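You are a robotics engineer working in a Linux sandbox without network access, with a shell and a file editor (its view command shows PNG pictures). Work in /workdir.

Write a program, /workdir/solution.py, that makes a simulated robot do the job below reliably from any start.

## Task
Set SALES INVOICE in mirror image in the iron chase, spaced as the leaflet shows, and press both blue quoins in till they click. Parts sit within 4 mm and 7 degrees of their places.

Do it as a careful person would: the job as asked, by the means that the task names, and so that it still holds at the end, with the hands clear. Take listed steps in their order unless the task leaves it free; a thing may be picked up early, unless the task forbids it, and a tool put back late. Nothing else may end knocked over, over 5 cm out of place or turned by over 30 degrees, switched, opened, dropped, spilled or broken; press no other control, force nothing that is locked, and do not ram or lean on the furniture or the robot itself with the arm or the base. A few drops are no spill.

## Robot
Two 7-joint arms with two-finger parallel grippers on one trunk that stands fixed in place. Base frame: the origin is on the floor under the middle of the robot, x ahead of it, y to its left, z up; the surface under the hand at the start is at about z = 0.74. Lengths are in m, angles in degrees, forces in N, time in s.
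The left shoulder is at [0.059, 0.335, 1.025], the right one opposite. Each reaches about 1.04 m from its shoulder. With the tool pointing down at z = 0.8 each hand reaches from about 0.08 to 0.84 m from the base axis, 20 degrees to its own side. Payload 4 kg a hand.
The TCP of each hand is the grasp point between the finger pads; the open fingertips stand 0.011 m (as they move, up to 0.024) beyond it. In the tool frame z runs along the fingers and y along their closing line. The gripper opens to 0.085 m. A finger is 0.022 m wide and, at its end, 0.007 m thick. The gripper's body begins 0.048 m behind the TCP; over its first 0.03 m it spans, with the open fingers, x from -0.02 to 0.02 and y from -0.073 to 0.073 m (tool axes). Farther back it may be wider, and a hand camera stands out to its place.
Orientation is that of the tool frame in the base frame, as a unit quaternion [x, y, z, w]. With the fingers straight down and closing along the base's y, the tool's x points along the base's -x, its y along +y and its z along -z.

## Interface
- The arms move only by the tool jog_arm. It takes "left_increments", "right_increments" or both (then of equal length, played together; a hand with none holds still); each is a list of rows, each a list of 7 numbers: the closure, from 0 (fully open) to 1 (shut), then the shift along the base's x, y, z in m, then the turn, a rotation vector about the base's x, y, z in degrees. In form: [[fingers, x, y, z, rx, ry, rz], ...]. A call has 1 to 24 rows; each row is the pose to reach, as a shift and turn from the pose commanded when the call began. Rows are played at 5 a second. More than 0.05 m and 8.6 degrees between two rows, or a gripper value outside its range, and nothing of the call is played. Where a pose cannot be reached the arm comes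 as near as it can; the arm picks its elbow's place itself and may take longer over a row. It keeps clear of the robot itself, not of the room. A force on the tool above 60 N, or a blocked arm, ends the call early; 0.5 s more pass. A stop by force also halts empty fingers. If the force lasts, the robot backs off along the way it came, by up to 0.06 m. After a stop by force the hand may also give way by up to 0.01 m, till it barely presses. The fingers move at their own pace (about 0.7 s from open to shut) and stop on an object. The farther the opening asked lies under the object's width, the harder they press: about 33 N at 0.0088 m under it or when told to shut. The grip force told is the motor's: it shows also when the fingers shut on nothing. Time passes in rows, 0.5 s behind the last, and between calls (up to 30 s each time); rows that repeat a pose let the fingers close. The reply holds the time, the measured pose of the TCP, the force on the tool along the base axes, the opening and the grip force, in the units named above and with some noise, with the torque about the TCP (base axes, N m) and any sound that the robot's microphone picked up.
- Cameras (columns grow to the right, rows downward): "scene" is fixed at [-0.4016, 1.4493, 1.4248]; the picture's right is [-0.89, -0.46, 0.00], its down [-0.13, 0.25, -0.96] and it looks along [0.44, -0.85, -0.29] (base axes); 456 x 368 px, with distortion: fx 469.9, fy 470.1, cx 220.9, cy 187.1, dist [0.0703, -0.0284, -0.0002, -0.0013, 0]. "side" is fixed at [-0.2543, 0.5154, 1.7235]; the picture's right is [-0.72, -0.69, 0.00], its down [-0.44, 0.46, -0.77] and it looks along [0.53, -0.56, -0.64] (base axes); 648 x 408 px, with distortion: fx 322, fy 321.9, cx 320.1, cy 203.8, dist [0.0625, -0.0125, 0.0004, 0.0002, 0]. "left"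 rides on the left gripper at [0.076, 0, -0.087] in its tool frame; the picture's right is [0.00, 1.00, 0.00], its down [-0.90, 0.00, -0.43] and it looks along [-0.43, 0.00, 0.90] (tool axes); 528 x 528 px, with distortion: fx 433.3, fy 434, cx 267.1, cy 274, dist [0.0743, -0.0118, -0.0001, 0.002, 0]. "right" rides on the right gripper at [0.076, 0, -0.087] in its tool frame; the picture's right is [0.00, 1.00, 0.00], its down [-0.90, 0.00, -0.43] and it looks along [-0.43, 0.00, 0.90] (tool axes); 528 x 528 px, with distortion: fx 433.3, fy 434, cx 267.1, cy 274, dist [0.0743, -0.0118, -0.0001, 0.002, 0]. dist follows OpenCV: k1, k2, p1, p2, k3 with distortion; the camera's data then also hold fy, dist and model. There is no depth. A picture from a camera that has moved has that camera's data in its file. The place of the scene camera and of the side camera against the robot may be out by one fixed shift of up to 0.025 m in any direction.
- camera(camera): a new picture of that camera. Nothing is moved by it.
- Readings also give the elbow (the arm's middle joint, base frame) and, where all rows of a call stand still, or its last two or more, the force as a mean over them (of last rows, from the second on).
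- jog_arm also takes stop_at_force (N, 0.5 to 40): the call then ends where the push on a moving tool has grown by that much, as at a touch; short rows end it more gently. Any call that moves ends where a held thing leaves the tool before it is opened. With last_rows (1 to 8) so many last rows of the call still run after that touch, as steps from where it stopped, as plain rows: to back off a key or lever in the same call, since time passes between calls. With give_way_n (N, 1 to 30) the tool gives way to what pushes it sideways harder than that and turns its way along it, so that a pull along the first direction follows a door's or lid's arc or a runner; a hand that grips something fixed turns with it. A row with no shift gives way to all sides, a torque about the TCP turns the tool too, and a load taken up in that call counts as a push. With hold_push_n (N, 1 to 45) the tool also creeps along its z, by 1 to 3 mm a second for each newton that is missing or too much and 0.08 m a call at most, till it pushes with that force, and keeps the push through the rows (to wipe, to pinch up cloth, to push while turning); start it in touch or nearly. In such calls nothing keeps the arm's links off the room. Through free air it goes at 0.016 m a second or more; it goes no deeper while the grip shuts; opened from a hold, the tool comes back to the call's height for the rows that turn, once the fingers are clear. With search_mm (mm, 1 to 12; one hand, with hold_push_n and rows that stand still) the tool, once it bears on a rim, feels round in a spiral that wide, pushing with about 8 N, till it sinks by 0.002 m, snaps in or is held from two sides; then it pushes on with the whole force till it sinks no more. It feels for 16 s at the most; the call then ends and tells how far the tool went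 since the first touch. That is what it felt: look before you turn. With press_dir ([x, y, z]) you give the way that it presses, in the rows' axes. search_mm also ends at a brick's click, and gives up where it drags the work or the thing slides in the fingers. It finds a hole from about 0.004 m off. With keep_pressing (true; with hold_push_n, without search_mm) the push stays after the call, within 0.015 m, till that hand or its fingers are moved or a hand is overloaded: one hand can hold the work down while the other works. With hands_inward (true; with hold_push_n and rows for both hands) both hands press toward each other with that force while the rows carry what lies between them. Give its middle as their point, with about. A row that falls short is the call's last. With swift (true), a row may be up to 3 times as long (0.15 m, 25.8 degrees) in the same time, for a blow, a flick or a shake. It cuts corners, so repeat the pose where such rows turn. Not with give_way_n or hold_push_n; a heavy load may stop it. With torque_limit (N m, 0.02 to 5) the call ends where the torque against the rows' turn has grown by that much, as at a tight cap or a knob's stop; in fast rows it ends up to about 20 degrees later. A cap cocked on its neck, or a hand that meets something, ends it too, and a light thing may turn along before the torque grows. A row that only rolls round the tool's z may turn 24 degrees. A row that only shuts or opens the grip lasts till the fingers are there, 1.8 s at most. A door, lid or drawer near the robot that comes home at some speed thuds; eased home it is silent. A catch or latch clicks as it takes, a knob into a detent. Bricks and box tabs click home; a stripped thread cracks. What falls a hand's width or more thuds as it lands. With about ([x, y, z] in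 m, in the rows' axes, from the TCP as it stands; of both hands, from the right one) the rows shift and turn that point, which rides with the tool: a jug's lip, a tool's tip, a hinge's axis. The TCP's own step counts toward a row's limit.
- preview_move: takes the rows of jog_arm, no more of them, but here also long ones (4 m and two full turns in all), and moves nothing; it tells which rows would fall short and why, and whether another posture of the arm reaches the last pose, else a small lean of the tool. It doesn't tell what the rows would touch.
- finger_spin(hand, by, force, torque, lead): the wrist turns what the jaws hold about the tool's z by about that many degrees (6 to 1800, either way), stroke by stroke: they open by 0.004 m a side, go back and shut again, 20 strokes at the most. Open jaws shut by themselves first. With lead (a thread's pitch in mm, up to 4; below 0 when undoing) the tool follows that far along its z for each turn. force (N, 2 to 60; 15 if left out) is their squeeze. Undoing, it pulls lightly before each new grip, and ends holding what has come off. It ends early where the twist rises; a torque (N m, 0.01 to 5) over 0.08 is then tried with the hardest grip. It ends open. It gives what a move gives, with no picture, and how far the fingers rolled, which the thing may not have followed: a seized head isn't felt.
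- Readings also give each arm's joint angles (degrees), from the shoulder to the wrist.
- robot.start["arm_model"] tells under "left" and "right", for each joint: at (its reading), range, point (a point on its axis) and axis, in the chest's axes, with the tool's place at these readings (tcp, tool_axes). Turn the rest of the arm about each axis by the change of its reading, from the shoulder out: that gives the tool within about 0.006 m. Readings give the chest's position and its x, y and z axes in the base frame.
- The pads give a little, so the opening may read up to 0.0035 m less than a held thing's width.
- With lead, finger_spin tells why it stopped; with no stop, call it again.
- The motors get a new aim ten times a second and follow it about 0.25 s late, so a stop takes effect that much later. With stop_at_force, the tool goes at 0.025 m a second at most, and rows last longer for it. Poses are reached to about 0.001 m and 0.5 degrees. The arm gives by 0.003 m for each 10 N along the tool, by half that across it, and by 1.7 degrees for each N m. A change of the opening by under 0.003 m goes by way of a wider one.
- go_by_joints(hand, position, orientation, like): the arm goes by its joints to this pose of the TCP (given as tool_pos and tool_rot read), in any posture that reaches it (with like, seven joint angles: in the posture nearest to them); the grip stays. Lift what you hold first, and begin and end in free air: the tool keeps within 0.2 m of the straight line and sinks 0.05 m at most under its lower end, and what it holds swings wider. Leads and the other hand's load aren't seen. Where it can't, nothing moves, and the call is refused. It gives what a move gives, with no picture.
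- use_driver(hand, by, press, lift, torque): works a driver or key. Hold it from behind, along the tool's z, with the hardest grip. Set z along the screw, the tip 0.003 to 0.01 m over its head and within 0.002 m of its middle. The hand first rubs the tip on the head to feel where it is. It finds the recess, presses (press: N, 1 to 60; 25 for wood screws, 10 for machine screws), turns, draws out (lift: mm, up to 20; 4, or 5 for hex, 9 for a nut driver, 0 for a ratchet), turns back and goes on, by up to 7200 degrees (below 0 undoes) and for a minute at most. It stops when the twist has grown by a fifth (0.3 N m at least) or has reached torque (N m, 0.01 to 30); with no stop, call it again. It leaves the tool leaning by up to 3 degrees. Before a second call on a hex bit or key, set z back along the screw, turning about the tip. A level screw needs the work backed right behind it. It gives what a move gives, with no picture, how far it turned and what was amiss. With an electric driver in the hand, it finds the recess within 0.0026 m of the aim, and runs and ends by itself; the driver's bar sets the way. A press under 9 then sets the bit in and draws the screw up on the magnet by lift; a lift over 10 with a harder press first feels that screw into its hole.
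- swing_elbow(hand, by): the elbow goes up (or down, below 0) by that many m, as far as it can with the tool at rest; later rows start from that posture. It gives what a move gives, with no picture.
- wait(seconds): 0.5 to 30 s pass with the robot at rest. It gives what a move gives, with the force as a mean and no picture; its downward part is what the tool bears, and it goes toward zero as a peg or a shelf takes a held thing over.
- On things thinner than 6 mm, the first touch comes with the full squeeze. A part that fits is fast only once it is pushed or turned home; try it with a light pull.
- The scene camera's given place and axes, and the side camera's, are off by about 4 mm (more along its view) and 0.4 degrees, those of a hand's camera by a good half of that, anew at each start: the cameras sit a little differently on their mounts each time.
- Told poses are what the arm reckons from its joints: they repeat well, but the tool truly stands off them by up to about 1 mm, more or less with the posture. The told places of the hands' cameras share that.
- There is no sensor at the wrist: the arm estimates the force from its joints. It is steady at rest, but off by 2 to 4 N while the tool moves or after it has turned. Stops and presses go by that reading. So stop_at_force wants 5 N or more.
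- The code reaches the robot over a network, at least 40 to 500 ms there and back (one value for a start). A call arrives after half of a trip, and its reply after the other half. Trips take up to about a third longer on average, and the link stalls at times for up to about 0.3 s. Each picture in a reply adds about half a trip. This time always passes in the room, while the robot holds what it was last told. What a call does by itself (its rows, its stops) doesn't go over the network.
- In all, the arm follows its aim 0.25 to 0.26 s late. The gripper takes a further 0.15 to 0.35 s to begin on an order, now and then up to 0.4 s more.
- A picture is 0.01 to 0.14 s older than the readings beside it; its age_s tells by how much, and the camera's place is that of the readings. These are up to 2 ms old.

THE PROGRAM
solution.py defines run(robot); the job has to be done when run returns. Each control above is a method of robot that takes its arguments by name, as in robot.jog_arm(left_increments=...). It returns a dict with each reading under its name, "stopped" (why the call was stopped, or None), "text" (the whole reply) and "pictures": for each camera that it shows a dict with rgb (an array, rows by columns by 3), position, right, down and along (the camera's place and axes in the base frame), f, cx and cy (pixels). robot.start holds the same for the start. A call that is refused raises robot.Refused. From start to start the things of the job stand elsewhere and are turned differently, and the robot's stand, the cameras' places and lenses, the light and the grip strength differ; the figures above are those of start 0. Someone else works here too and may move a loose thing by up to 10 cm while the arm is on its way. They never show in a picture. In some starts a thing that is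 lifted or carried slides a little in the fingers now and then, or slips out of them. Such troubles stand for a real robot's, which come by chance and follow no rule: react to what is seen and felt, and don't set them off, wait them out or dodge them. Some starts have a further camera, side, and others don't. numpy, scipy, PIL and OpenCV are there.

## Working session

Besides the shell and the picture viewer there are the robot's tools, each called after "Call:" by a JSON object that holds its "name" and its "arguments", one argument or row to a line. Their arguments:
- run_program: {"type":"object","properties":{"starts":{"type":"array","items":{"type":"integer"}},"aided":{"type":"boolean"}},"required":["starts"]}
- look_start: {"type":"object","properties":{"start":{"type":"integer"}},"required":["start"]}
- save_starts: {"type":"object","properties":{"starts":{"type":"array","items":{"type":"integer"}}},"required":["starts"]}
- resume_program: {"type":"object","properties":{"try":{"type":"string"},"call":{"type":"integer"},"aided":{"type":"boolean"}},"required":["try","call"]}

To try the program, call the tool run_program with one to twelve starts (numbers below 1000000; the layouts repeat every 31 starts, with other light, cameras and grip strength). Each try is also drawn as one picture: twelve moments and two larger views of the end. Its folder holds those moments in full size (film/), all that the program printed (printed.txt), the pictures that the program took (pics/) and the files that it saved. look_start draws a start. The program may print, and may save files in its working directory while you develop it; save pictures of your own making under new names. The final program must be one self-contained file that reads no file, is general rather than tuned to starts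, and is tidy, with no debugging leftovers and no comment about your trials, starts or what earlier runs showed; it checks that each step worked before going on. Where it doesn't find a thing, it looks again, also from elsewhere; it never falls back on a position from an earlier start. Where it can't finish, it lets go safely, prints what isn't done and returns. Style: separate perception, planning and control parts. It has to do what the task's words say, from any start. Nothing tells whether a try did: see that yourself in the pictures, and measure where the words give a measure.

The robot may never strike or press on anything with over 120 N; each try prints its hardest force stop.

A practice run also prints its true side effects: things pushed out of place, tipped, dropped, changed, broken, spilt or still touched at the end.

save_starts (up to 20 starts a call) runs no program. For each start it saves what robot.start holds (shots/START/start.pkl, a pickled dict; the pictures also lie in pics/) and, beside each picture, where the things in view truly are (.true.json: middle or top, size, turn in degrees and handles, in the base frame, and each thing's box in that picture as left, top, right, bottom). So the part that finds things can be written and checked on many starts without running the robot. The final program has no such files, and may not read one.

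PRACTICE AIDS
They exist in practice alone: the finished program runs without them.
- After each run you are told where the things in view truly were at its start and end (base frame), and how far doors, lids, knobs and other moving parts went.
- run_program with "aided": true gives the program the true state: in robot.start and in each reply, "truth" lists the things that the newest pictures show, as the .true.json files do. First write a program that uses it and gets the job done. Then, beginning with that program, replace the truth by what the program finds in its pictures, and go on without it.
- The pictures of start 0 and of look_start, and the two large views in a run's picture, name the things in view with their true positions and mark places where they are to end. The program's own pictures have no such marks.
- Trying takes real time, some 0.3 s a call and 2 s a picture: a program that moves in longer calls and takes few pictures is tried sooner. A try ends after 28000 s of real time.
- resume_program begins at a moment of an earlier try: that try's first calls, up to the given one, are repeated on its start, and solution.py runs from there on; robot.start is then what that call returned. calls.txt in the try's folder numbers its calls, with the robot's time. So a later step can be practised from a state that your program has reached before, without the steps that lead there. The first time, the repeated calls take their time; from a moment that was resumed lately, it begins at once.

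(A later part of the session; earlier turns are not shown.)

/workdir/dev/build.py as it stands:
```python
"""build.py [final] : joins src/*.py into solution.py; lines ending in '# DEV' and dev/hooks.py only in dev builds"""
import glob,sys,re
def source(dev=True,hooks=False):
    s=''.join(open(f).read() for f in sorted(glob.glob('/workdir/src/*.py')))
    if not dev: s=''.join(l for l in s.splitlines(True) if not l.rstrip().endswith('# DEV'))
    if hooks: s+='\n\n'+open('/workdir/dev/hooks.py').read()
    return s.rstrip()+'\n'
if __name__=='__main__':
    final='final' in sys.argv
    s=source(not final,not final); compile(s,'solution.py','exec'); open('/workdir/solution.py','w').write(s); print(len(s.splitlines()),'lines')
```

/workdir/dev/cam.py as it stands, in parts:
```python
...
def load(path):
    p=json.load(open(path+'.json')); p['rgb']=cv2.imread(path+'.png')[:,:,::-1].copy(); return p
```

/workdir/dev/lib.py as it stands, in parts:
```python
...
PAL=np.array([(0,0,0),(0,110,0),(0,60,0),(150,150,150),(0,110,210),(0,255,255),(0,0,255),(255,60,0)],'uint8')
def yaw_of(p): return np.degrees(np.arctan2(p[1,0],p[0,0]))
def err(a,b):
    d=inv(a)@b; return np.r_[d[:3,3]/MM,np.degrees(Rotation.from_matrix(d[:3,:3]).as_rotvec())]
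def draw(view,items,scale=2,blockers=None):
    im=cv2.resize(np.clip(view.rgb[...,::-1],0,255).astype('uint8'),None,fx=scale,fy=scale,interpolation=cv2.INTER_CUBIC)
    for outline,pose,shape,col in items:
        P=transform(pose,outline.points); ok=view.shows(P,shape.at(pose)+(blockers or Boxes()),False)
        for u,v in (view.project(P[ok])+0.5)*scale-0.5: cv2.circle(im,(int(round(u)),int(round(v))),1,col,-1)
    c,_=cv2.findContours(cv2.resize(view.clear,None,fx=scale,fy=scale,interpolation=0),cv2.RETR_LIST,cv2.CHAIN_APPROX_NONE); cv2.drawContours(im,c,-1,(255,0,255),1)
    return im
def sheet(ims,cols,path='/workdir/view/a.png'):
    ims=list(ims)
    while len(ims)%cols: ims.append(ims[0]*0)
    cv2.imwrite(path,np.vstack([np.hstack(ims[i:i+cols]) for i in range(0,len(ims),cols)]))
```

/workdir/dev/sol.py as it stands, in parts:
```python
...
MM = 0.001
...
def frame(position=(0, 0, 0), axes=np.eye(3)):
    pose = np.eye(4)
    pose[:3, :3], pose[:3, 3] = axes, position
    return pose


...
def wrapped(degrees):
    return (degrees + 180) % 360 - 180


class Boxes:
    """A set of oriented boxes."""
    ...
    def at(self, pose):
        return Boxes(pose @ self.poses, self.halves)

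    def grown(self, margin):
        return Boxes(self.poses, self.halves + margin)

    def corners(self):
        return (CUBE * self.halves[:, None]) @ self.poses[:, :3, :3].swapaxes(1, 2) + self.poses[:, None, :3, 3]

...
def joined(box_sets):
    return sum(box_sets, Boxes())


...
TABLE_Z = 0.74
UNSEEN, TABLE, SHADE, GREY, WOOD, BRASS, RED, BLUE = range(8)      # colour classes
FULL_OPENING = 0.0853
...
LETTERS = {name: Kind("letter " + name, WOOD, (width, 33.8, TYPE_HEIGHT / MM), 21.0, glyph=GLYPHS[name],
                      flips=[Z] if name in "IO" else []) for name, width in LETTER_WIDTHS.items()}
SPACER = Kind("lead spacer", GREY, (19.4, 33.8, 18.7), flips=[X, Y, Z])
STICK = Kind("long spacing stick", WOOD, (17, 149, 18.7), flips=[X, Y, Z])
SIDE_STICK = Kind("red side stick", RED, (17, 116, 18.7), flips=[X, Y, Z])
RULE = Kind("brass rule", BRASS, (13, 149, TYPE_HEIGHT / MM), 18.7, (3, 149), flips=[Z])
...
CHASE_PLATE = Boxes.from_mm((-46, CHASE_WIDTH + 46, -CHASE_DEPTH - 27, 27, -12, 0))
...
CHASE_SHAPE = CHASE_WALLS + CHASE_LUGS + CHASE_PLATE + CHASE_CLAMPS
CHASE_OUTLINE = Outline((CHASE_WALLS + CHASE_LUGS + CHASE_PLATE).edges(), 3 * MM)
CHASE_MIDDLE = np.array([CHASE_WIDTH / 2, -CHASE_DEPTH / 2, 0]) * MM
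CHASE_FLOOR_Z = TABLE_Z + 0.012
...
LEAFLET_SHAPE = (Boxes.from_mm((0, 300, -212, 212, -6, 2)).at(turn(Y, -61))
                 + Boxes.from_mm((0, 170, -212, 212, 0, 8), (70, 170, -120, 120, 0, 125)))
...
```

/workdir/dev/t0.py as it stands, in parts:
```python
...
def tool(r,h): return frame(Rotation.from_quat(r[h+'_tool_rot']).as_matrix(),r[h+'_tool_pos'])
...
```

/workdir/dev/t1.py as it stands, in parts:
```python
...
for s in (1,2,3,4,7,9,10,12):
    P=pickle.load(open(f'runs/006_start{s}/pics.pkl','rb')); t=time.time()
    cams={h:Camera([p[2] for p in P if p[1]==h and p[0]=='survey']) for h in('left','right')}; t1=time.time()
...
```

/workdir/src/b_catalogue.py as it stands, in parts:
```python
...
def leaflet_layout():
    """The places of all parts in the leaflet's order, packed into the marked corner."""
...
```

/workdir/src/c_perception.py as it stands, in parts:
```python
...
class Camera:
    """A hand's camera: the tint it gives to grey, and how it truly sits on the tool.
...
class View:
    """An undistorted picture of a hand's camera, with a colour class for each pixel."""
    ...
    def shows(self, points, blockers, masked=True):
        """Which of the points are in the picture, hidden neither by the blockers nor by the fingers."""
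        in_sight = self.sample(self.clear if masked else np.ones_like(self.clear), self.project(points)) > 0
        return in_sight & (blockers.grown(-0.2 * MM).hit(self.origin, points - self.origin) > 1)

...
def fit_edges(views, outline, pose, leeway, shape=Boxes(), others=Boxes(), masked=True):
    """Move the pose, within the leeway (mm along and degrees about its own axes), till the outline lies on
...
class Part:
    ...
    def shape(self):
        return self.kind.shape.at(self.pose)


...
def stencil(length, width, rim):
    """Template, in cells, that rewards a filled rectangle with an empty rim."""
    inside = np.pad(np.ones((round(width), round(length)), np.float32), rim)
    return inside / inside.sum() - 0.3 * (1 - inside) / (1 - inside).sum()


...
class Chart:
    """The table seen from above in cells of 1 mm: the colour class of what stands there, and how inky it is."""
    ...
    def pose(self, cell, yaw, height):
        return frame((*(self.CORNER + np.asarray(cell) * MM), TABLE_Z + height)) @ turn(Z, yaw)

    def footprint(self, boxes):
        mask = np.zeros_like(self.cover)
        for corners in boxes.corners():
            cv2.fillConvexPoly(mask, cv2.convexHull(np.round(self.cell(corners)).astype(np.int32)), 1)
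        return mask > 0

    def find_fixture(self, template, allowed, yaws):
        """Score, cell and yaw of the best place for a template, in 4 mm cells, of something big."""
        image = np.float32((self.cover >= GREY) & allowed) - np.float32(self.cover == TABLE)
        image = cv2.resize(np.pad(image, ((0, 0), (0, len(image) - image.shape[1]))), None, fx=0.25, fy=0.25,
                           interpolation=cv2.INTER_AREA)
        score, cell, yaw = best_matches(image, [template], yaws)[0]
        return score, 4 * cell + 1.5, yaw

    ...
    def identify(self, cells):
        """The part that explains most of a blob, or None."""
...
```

View /workdir/view/a.png

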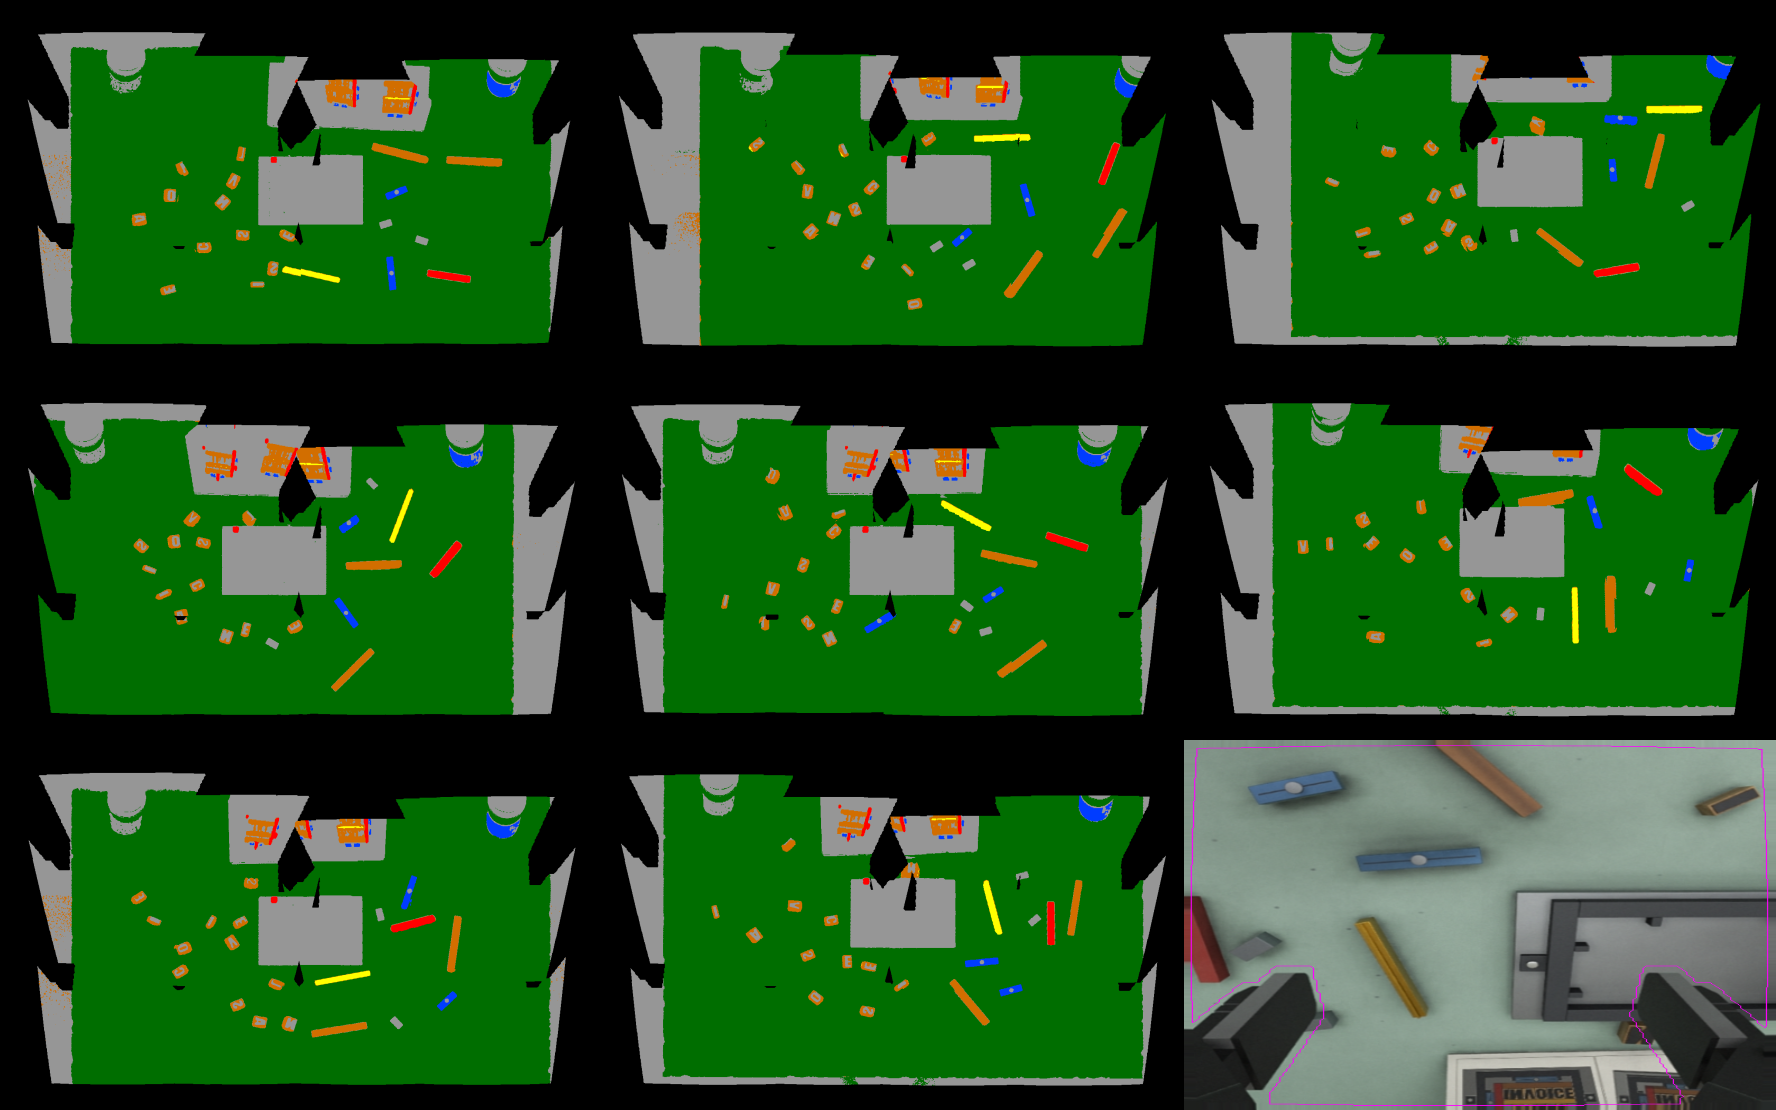

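```bash
cd /workdir && cat > src/d_scene.py <<'EOF'
class Scene:
    """What is known of the table: the fixed things, the loose parts and the parts that are set."""

    def __init__(self):
        self.chart = Chart()
        self.chase = None
        self.leaflet = self.clutter = self.unknown = Boxes()
        self.area = np.zeros_like(self.chart.cover, bool)
        self.loose, self.forme = [], {}

    @property
    def fixtures(self):
        return CHASE_SHAPE.at(self.chase) + self.leaflet

    def forme_shape(self, but=None):
        """The parts that are set, in the chase's frame."""
        return joined(part.shape for slot, part in self.forme.items() if slot is not but)

    def obstacles(self, but=None):
        return (self.fixtures + self.clutter + self.unknown + self.forme_shape(but).at(self.chase)
                + joined(part.shape for part in self.loose if part is not but))

    def survey(self, views):
        """Find the fixed things and all loose parts in views of the whole table. False if the chase isn't found."""
        chart = self.chart = Chart()
        chart.draw(views, Boxes())
        if self.chase is None and not self._find_fixtures(views):
            return False
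        fixed = chart.footprint(self.fixtures.grown(4 * MM))
        occupied = cv2.morphologyEx(np.uint8(chart.cover != TABLE), cv2.MORPH_CLOSE, np.ones((7, 7)))
        chart = self.chart = Chart()
        chart.draw(views, self.fixtures)
        bulky = cv2.morphologyEx(occupied * ~fixed, cv2.MORPH_OPEN, np.ones((56, 56)))
        self.area = ~fixed & (cv2.dilate(bulky * (chart.cover >= GREY), np.ones((31, 31))) == 0)
        coarse = cv2.resize(np.float32(~self.area & ~fixed & (chart.cover >= GREY)), None, fx=0.05, fy=0.05,
                            interpolation=cv2.INTER_AREA) > 0.4
        rim = np.argwhere((coarse & (cv2.erode(np.uint8(coarse), None) == 0)).T) * 20 + 9.5
        self.clutter = Boxes([chart.pose(cell, 0, 0.03) for cell in rim], [(0.01, 0.01, 0.035)] * len(rim))
        self.loose = []
        self._explain(views)
        return True

    def _find_fixtures(self, views):
        chart, (width, depth, _) = self.chart, CHASE_PLATE.halves[0] / (2 * MM)
        score, cell, yaw = chart.find_fixture(stencil(width, depth, 3), True, range(-130, -49, 2))
        guess = chart.pose(cell, yaw, CHASE_FLOOR_Z - TABLE_Z) @ frame(-CHASE_MIDDLE)
        chase, share = fit_edges(views, CHASE_OUTLINE, guess, (10, 10, 0, 0, 0, 3), CHASE_SHAPE)
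        print("chase", round(score, 2), round(share, 2), chase[:3, 3].round(4))  # DEV
        if score < 0.9 or share < 0.15:
            return False
        foot = np.pad(np.ones((104, 15), np.float32), ((3, 3), (4, 0)), constant_values=-1)
        score, cell, yaw = chart.find_fixture(foot / foot.size, ~chart.footprint(CHASE_SHAPE.at(chase)), range(-20, 21))
        print("leaflet", round(score, 2), yaw)  # DEV
        if score < 0.4:
            return False
        self.chase, self.leaflet = chase, LEAFLET_SHAPE.at(chart.pose(cell, yaw, 0) @ frame(-0.022 * X))
        return True

    def update(self, view, afresh_at=None):
        """Take in a new view. What lies at the given point is identified anew."""
        chart = self.chart
        chart.draw([view], self.fixtures + self.forme_shape().at(self.chase))
        self.loose = [part for part in self.loose if np.mean(chart.cover[chart.footprint(part.shape)] == TABLE) < 0.4
                      and (afresh_at is None or norm(part.pose[:2, 3] - afresh_at[:2]) > 0.025)]
        self._explain([view])

    def _explain(self, views):
        """Name the blobs of the chart that no known part accounts for; the rest stay as unknown things."""
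        chart = self.chart
        for _ in range(3):
            known = chart.footprint(joined(part.shape for part in self.loose).grown(5 * MM))
            blobs = chart.blobs((chart.cover >= GREY) & self.area & ~known)
            parts = [chart.identify(cells) for cells in blobs]
            for part in filter(None, parts):
                near = [view for view in views if view.shows(part.shape.corners()[0], Boxes()).any()]
                part.pose, part.share = fit_edges(near, part.kind.outline, part.pose, (3, 3, 0, 0, 0, 6), part.kind.shape)
                part.debug = getattr(chart, "debug", None)  # DEV
                self.loose.append(part)
            if not any(parts):
                break
        rectangles = [cv2.minAreaRect(cells) for cells, part in zip(blobs, parts) if not part]
        self.unknown = Boxes([chart.pose(middle, yaw, 0.015) for middle, _, yaw in rectangles],
                             [(a * MM / 2, b * MM / 2, 0.015) for _, (a, b), _ in rectangles])


EOF
cat >> dev/lib.py <<'EOF'
def kind_of(name):
    if name.startswith('letter'): return LETTERS[name.split()[1].upper()]
    return {k.name:k for k in (SPACER,STICK,SIDE_STICK,RULE)}.get(name)
def truth_err(part,t):
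    k=part.kind; yaw=t['yaw']+(90 if t['size'][0]>t['size'][1] else 0)
    dy=wrapped(yaw_of(part.pose)-yaw)
    if len(k.symmetries)>1: dy=(dy+90)%180-90
    return np.r_[(part.pose[:2,3]-t['centre'][:2])/MM,dy]
EOF
cat > dev/t2.py <<'EOF'
from lib import *
from collections import Counter
ims=[]; need=Counter(s.kind.name for s in leaflet_layout())
for s in (1,2,3,4,7,9,10,12):
    P=pickle.load(open(f'runs/006_start{s}/pics.pkl','rb')); t=time.time()
    cams={h:Camera([p[2] for p in P if p[1]==h and p[0]=='survey']) for h in('left','right')}
    V=[View(p[2],cams[p[1]],FULL_OPENING) for p in P if p[0]=='survey']
    sc=Scene(); ok=sc.survey(V); have=Counter(p.kind.name for p in sc.loose)
    print('start',s,ok,round(time.time()-t,1),'missing',dict(need-have),'extra',dict(have-need),'unknown',len(sc.unknown),len(sc.clutter))
    for v in V[6:]:
        c,sh=fit_edges([v],CHASE_OUTLINE,sc.chase,(6,6,8,0,0,2),CHASE_SHAPE); print('   chase',err(sc.chase,c).round(1),round(sh,2))
    T={tuple(t['centre']):t for p in P[:8] for t in p[-1] if kind_of(t['name'])}
    E=[]
    for t in T.values():
        p=min(sc.loose,key=lambda p:norm(p.pose[:3,3]-t['centre'])); e=truth_err(p,t)
        if norm(e[:2])<15:
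            if p.kind is not kind_of(t['name']) or abs(e[2])>5: print('   bad',t['name'],p.kind.name,e.round(1),round(p.share,2),np.round(p.debug,2))
            else: E.append(e)
    print('   err',np.mean(E,0).round(1),np.std(E,0).round(1))
    im=PAL[sc.chart.cover]; im[sc.chart.footprint(sc.clutter)]=(255,255,255); im[sc.chart.footprint(sc.fixtures)]=(80,40,80); im[sc.chart.footprint(sc.unknown)]=(255,0,255)
    ims.append(cv2.resize(im.swapaxes(0,1)[::-1,::-1],None,fx=.3,fy=.3,interpolation=cv2.INTER_AREA))
    for tag,h,pic,st,tr in P[8:]:
        v=View(pic,cams[h],FULL_OPENING); t=min(tr,key=lambda t:norm(v.tool[:2,3]-t['centre'][:2])); t0=time.time(); sc.update(v,np.array(t['centre']))
        p=min(sc.loose,key=lambda p:norm(p.pose[:3,3]-t['centre'])); print('   close',h,t['name'],p.kind.name,truth_err(p,t).round(1),round(p.share,2),np.sort(np.round(p.debug or [],2))[-2:] if p.kind.loops else '',len(sc.loose),len(sc.unknown),round(time.time()-t0,1))
sheet(ims,3)
EOF
python dev/t2.py
```

```text
chase 1.22 0.76 [0.7144 0.0133 0.752 ]
leaflet 0.72 -2
start 1 True 4.7 missing {} extra {'long quoin': 1, 'lead spacer': 1} unknown 3 180
   chase [ 0.9 -0.1 -2.4  0.   0.  -0.6] 0.86
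   chase [ 0.5  2.9 -2.2  0.   0.  -0.5] 0.84
   bad letter n block letter N [  -2.6   -0.3 -179.5] 0.74 [0.95 0.86 0.82 0.77 0.72 0.89 0.88 0.84 0.92]
   err [-1.4 -0.2  0.1] [1.6 0.9 1. ]
   close left letter a block letter A [-2.7 -0.9 -0.1] 0.69 [0.94 0.97] 22 3 0.3
   close right long spacing stick long spacing stick [-0.4 -0.7 -0.1] 1.0  22 3 0.1
   close left letter v block letter V [-2.1 -1.   0.3] 0.85 [0.92 0.96] 22 3 0.3
   close right long spacing stick long spacing stick [-0.8 -0.1  0.4] 1.0  22 3 0.1
   close left letter s block letter S [-2.1 -0.5  1.1] 0.82 [0.87 0.96] 22 3 0.3
   close right lead spacer lead spacer [-0.4 -0.8 -0.1] 0.87  22 3 0.1
chase 1.23 0.84 [ 0.7164 -0.0875  0.752 ]
leaflet 0.76 0
start 2 True 4.3 missing {'letter N': 1} extra {'short quoin': 1, 'lead spacer': 3} unknown 0 173
   chase [-0.1 -1.5  0.2  0.   0.  -0.4] 0.88
   chase [-0.1  1.  -1.3  0.   0.  -0.2] 0.87
   bad letter n block lead spacer [  0.2   1.  -59.9] 0.55 [0.88 0.89 0.85 0.83 0.77 0.84 0.88 0.95 0.87]
   err [-0.7 -1.1  0.1] [0.7 0.4 0.6]
   close left letter a block letter A [-2.2 -0.9  0.9] 0.94 [0.93 0.97] 23 0 0.3
   close right long spacing stick long spacing stick [ 0.2 -0.3  0.1] 0.97  23 0 0.1
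   close left letter v block letter V [-0.8 -0.6  0.2] 0.96 [0.94 0.97] 23 0 0.3
   close right long spacing stick long spacing stick [-0.6 -0.7 -0.4] 0.98  23 0 0.1
   close left letter n block letter N [ -1.4  -1.3 180. ] 0.87 [0.86 0.98] 23 0 0.3
   close right lead spacer lead spacer [ 0.3  0.  -1. ] 0.97  23 0 0.1
chase 1.17 0.74 [ 0.7657 -0.0857  0.752 ]
leaflet 0.88 0
start 3 True 3.9 missing {'letter A': 1, 'letter N': 1} extra {'lead spacer': 4} unknown 3 261
   chase [-0.7 -1.7 -2.3  0.   0.  -0. ] 0.88
   chase [ 0.5  0.3 -0.1  0.   0.  -0.1] 0.77
   bad letter s block letter S [-0.5  1.1  9.4] 0.63 [0.82 0.8  0.88 0.93 0.87 0.77 0.76 0.84 0.84]
   bad letter a block lead spacer [-1.7  1.3 -1.5] 0.64 [0.82 0.8  0.88 0.93 0.87 0.77 0.76 0.84 0.84]
   bad letter n block lead spacer [ -0.8   0.5 -61.1] 0.49 [0.82 0.8  0.88 0.93 0.87 0.77 0.76 0.84 0.84]
   err [-1.1  0.7  0.1] [1.2 0.9 1.1]
   close left letter i block letter I [-1.7  0.8 -0.1] 0.95 [0.91 0.96] 22 3 0.3
   close right long spacing stick long spacing stick [-0.6  0.3 -0.2] 1.0  22 3 0.2
   close left letter s block letter S [-2.   0.  -0.2] 0.81 [0.86 0.95] 22 3 0.3
   close right long spacing stick long spacing stick [0.  0.5 0.1] 1.0  22 3 0.2
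   close left letter i block letter I [-3.1 -0.4 -0.1] 0.93 [0.91 0.93] 22 3 0.3
   close right lead spacer lead spacer [-0.5 -0.3 -0.5] 0.92  22 3 0.1
chase 1.22 0.82 [0.7144 0.1134 0.752 ]
leaflet 0.73 -1
start 4 True 5.1 missing {'letter A': 1, 'letter N': 1} extra {'long quoin': 1, 'lead spacer': 3} unknown 4 183
   chase [ 0.2  0.4 -1.8  0.   0.  -0.2] 0.96
   chase [ 0.5  2.5  0.1  0.   0.  -0.2] 0.89
   bad letter n block lead spacer [ -1.    0.7 -57.7] 0.58 [0.87 0.89 0.84 0.8  0.75 0.82 0.87 0.93 0.85]
   err [-1.5 -0.1  0.2] [0.8 0.7 1.7]
   close left letter s block letter S [-2.8 -1.1  0.4] 0.84 [0.75 0.79] 22 4 1.0
   close right long spacing stick long spacing stick [-0.4 -0.8 -0.7] 1.0  22 4 0.8
chase 1.22 0.79 [0.7146 0.0151 0.752 ]
leaflet 0.76 0
start 7 True 4.7 missing {'letter L': 1, 'letter O': 1} extra {'long quoin': 1, 'lead spacer': 1, 'letter I': 1, 'letter A': 1} unknown 3 192
   chase [ 1.3  0.2 -2.   0.   0.  -0.5] 0.86
   chase [-0.1  1.1 -0.9  0.   0.  -0.2] 0.83
   bad letter l block letter I [-2.7  1.2  2.9] 0.57 [0.79 0.78 0.87 0.94 0.86 0.74 0.74 0.85 0.82]
   bad letter n block letter N [ -2.3   0.5 179.7] 0.68 [0.79 0.78 0.87 0.94 0.86 0.74 0.74 0.85 0.82]
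   bad letter o block letter A [ -3.3  -1.3 178. ] 0.79 [0.79 0.78 0.87 0.94 0.86 0.74 0.74 0.85 0.82]
   err [-1.4  0.2  0.4] [1.2 0.5 0.9]
   close left letter s block letter S [-4.3 -0.8  1.9] 0.74 [0.17 0.18] 22 4 0.7
   close right long spacing stick long spacing stick [ 0.1  0.5 -0. ] 1.0  22 4 0.5
   close left letter l block letter L [-4.2 -0.8  0.2] 0.78 [0.88 0.95] 22 3 0.3
   close right long spacing stick long spacing stick [-1.6 -0.5  2.7] 0.51  24 5 0.2
   close left letter s block letter S [-3.5 -0.8  0.5] 0.82 [0.87 0.95] 24 5 0.3
   close right letter e block letter E [-0.8  0.4  0.5] 0.74 [0.85 0.96] 24 5 0.3
chase 1.12 0.77 [ 0.7643 -0.0353  0.752 ]
leaflet 0.84 -2
start 9 True 4.8 missing {'letter C': 1} extra {'long quoin': 1, 'lead spacer': 2} unknown 4 254
   chase [-0.9 -0.4 -0.1  0.   0.  -0.1] 0.78
   chase [ 0.6  0.5  0.   0.   0.  -0.1] 0.75
   err [-1.4  0.4  0.2] [0.6 0.6 1.2]
   close left letter a block letter A [-1.6  0.  -0.3] 0.82 [0.93 0.97] 22 4 0.7
   close right long spacing stick long spacing stick [-1.1  0.4  0.1] 0.8  22 4 0.6
   close left letter e block letter E [-1.8  0.1  0.3] 0.91 [0.86 0.95] 22 4 0.7
   close right lead spacer lead spacer [-1.2  0.3  0.7] 0.85  22 4 0.5
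   close left letter v block letter V [-1.9 -0.1  0.1] 0.91 [0.9  0.96] 22 4 0.7
   close right lead spacer lead spacer [-1.5 -0.3  0.3] 0.94  22 4 0.5
chase 1.24 0.75 [0.7141 0.0137 0.752 ]
leaflet 0.79 2
start 10 True 4.4 missing {'letter N': 1} extra {'long quoin': 1, 'lead spacer': 3} unknown 3 196
   chase [ 1.4 -0.1 -1.7  0.   0.  -0.4] 0.8
   chase [-0.3  2.4 -1.1  0.   0.  -0.6] 0.82
   bad letter n block lead spacer [ -0.4  -3.3 -62.9] 0.45 [0.81 0.81 0.92 0.84 0.84 0.78 0.81 0.83 0.8 ]
   err [-2.3 -0.9  0.3] [1.1 1.  1.2]
   close left letter v block letter V [-2.3 -2.3  0.1] 0.97 [0.89 0.95] 23 3 0.3
   close right long spacing stick long spacing stick [-0.5  0.4 -0. ] 1.0  23 3 0.1
   close left letter s block letter S [-3.  -1.2  0.3] 0.88 [0.86 0.94] 23 3 0.3
   close right lead spacer lead spacer [ 0.  -0.2 -0.1] 0.92  23 3 0.1
   close left letter i block letter I [-3.3 -2.4  0.1] 0.91 [0.91 0.92] 23 3 0.3
   close right lead spacer lead spacer [ 0.3  0.4 -0.1] 0.97  23 4 0.1
chase 1.13 0.75 [0.7617 0.0113 0.752 ]
leaflet 0.77 1
start 12 True 5.0 missing {'letter L': 1} extra {'long quoin': 1, 'lead spacer': 3} unknown 3 237
   chase [-0.1  2.1 -2.6  0.   0.  -0.4] 0.77
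   chase [-0.2  1.1 -2.4  0.   0.  -0. ] 0.74
   err [-3.4 -1.6  0.2] [0.9 0.9 1.2]
   close left letter s block letter S [-2.9 -1.8 -0.2] 0.92 [0.65 0.73] 23 3 0.7
   close right lead spacer lead spacer [-2.8 -0.3 -0.3] 0.97  23 3 0.5
   close left letter a block letter A [-3.  -1.4 -0.7] 0.93 [0.93 0.95] 23 3 0.7
   close right lead spacer lead spacer [-3.  -0.2 -0.2] 1.0  23 3 0.5
   close left letter v block letter V [-2.3 -1.4  0.3] 0.76 [0.65 0.73] 23 3 0.7
   close right brass rule brass rule [-2.6 -0.  -0.1] 0.98  23 3 0.6
```

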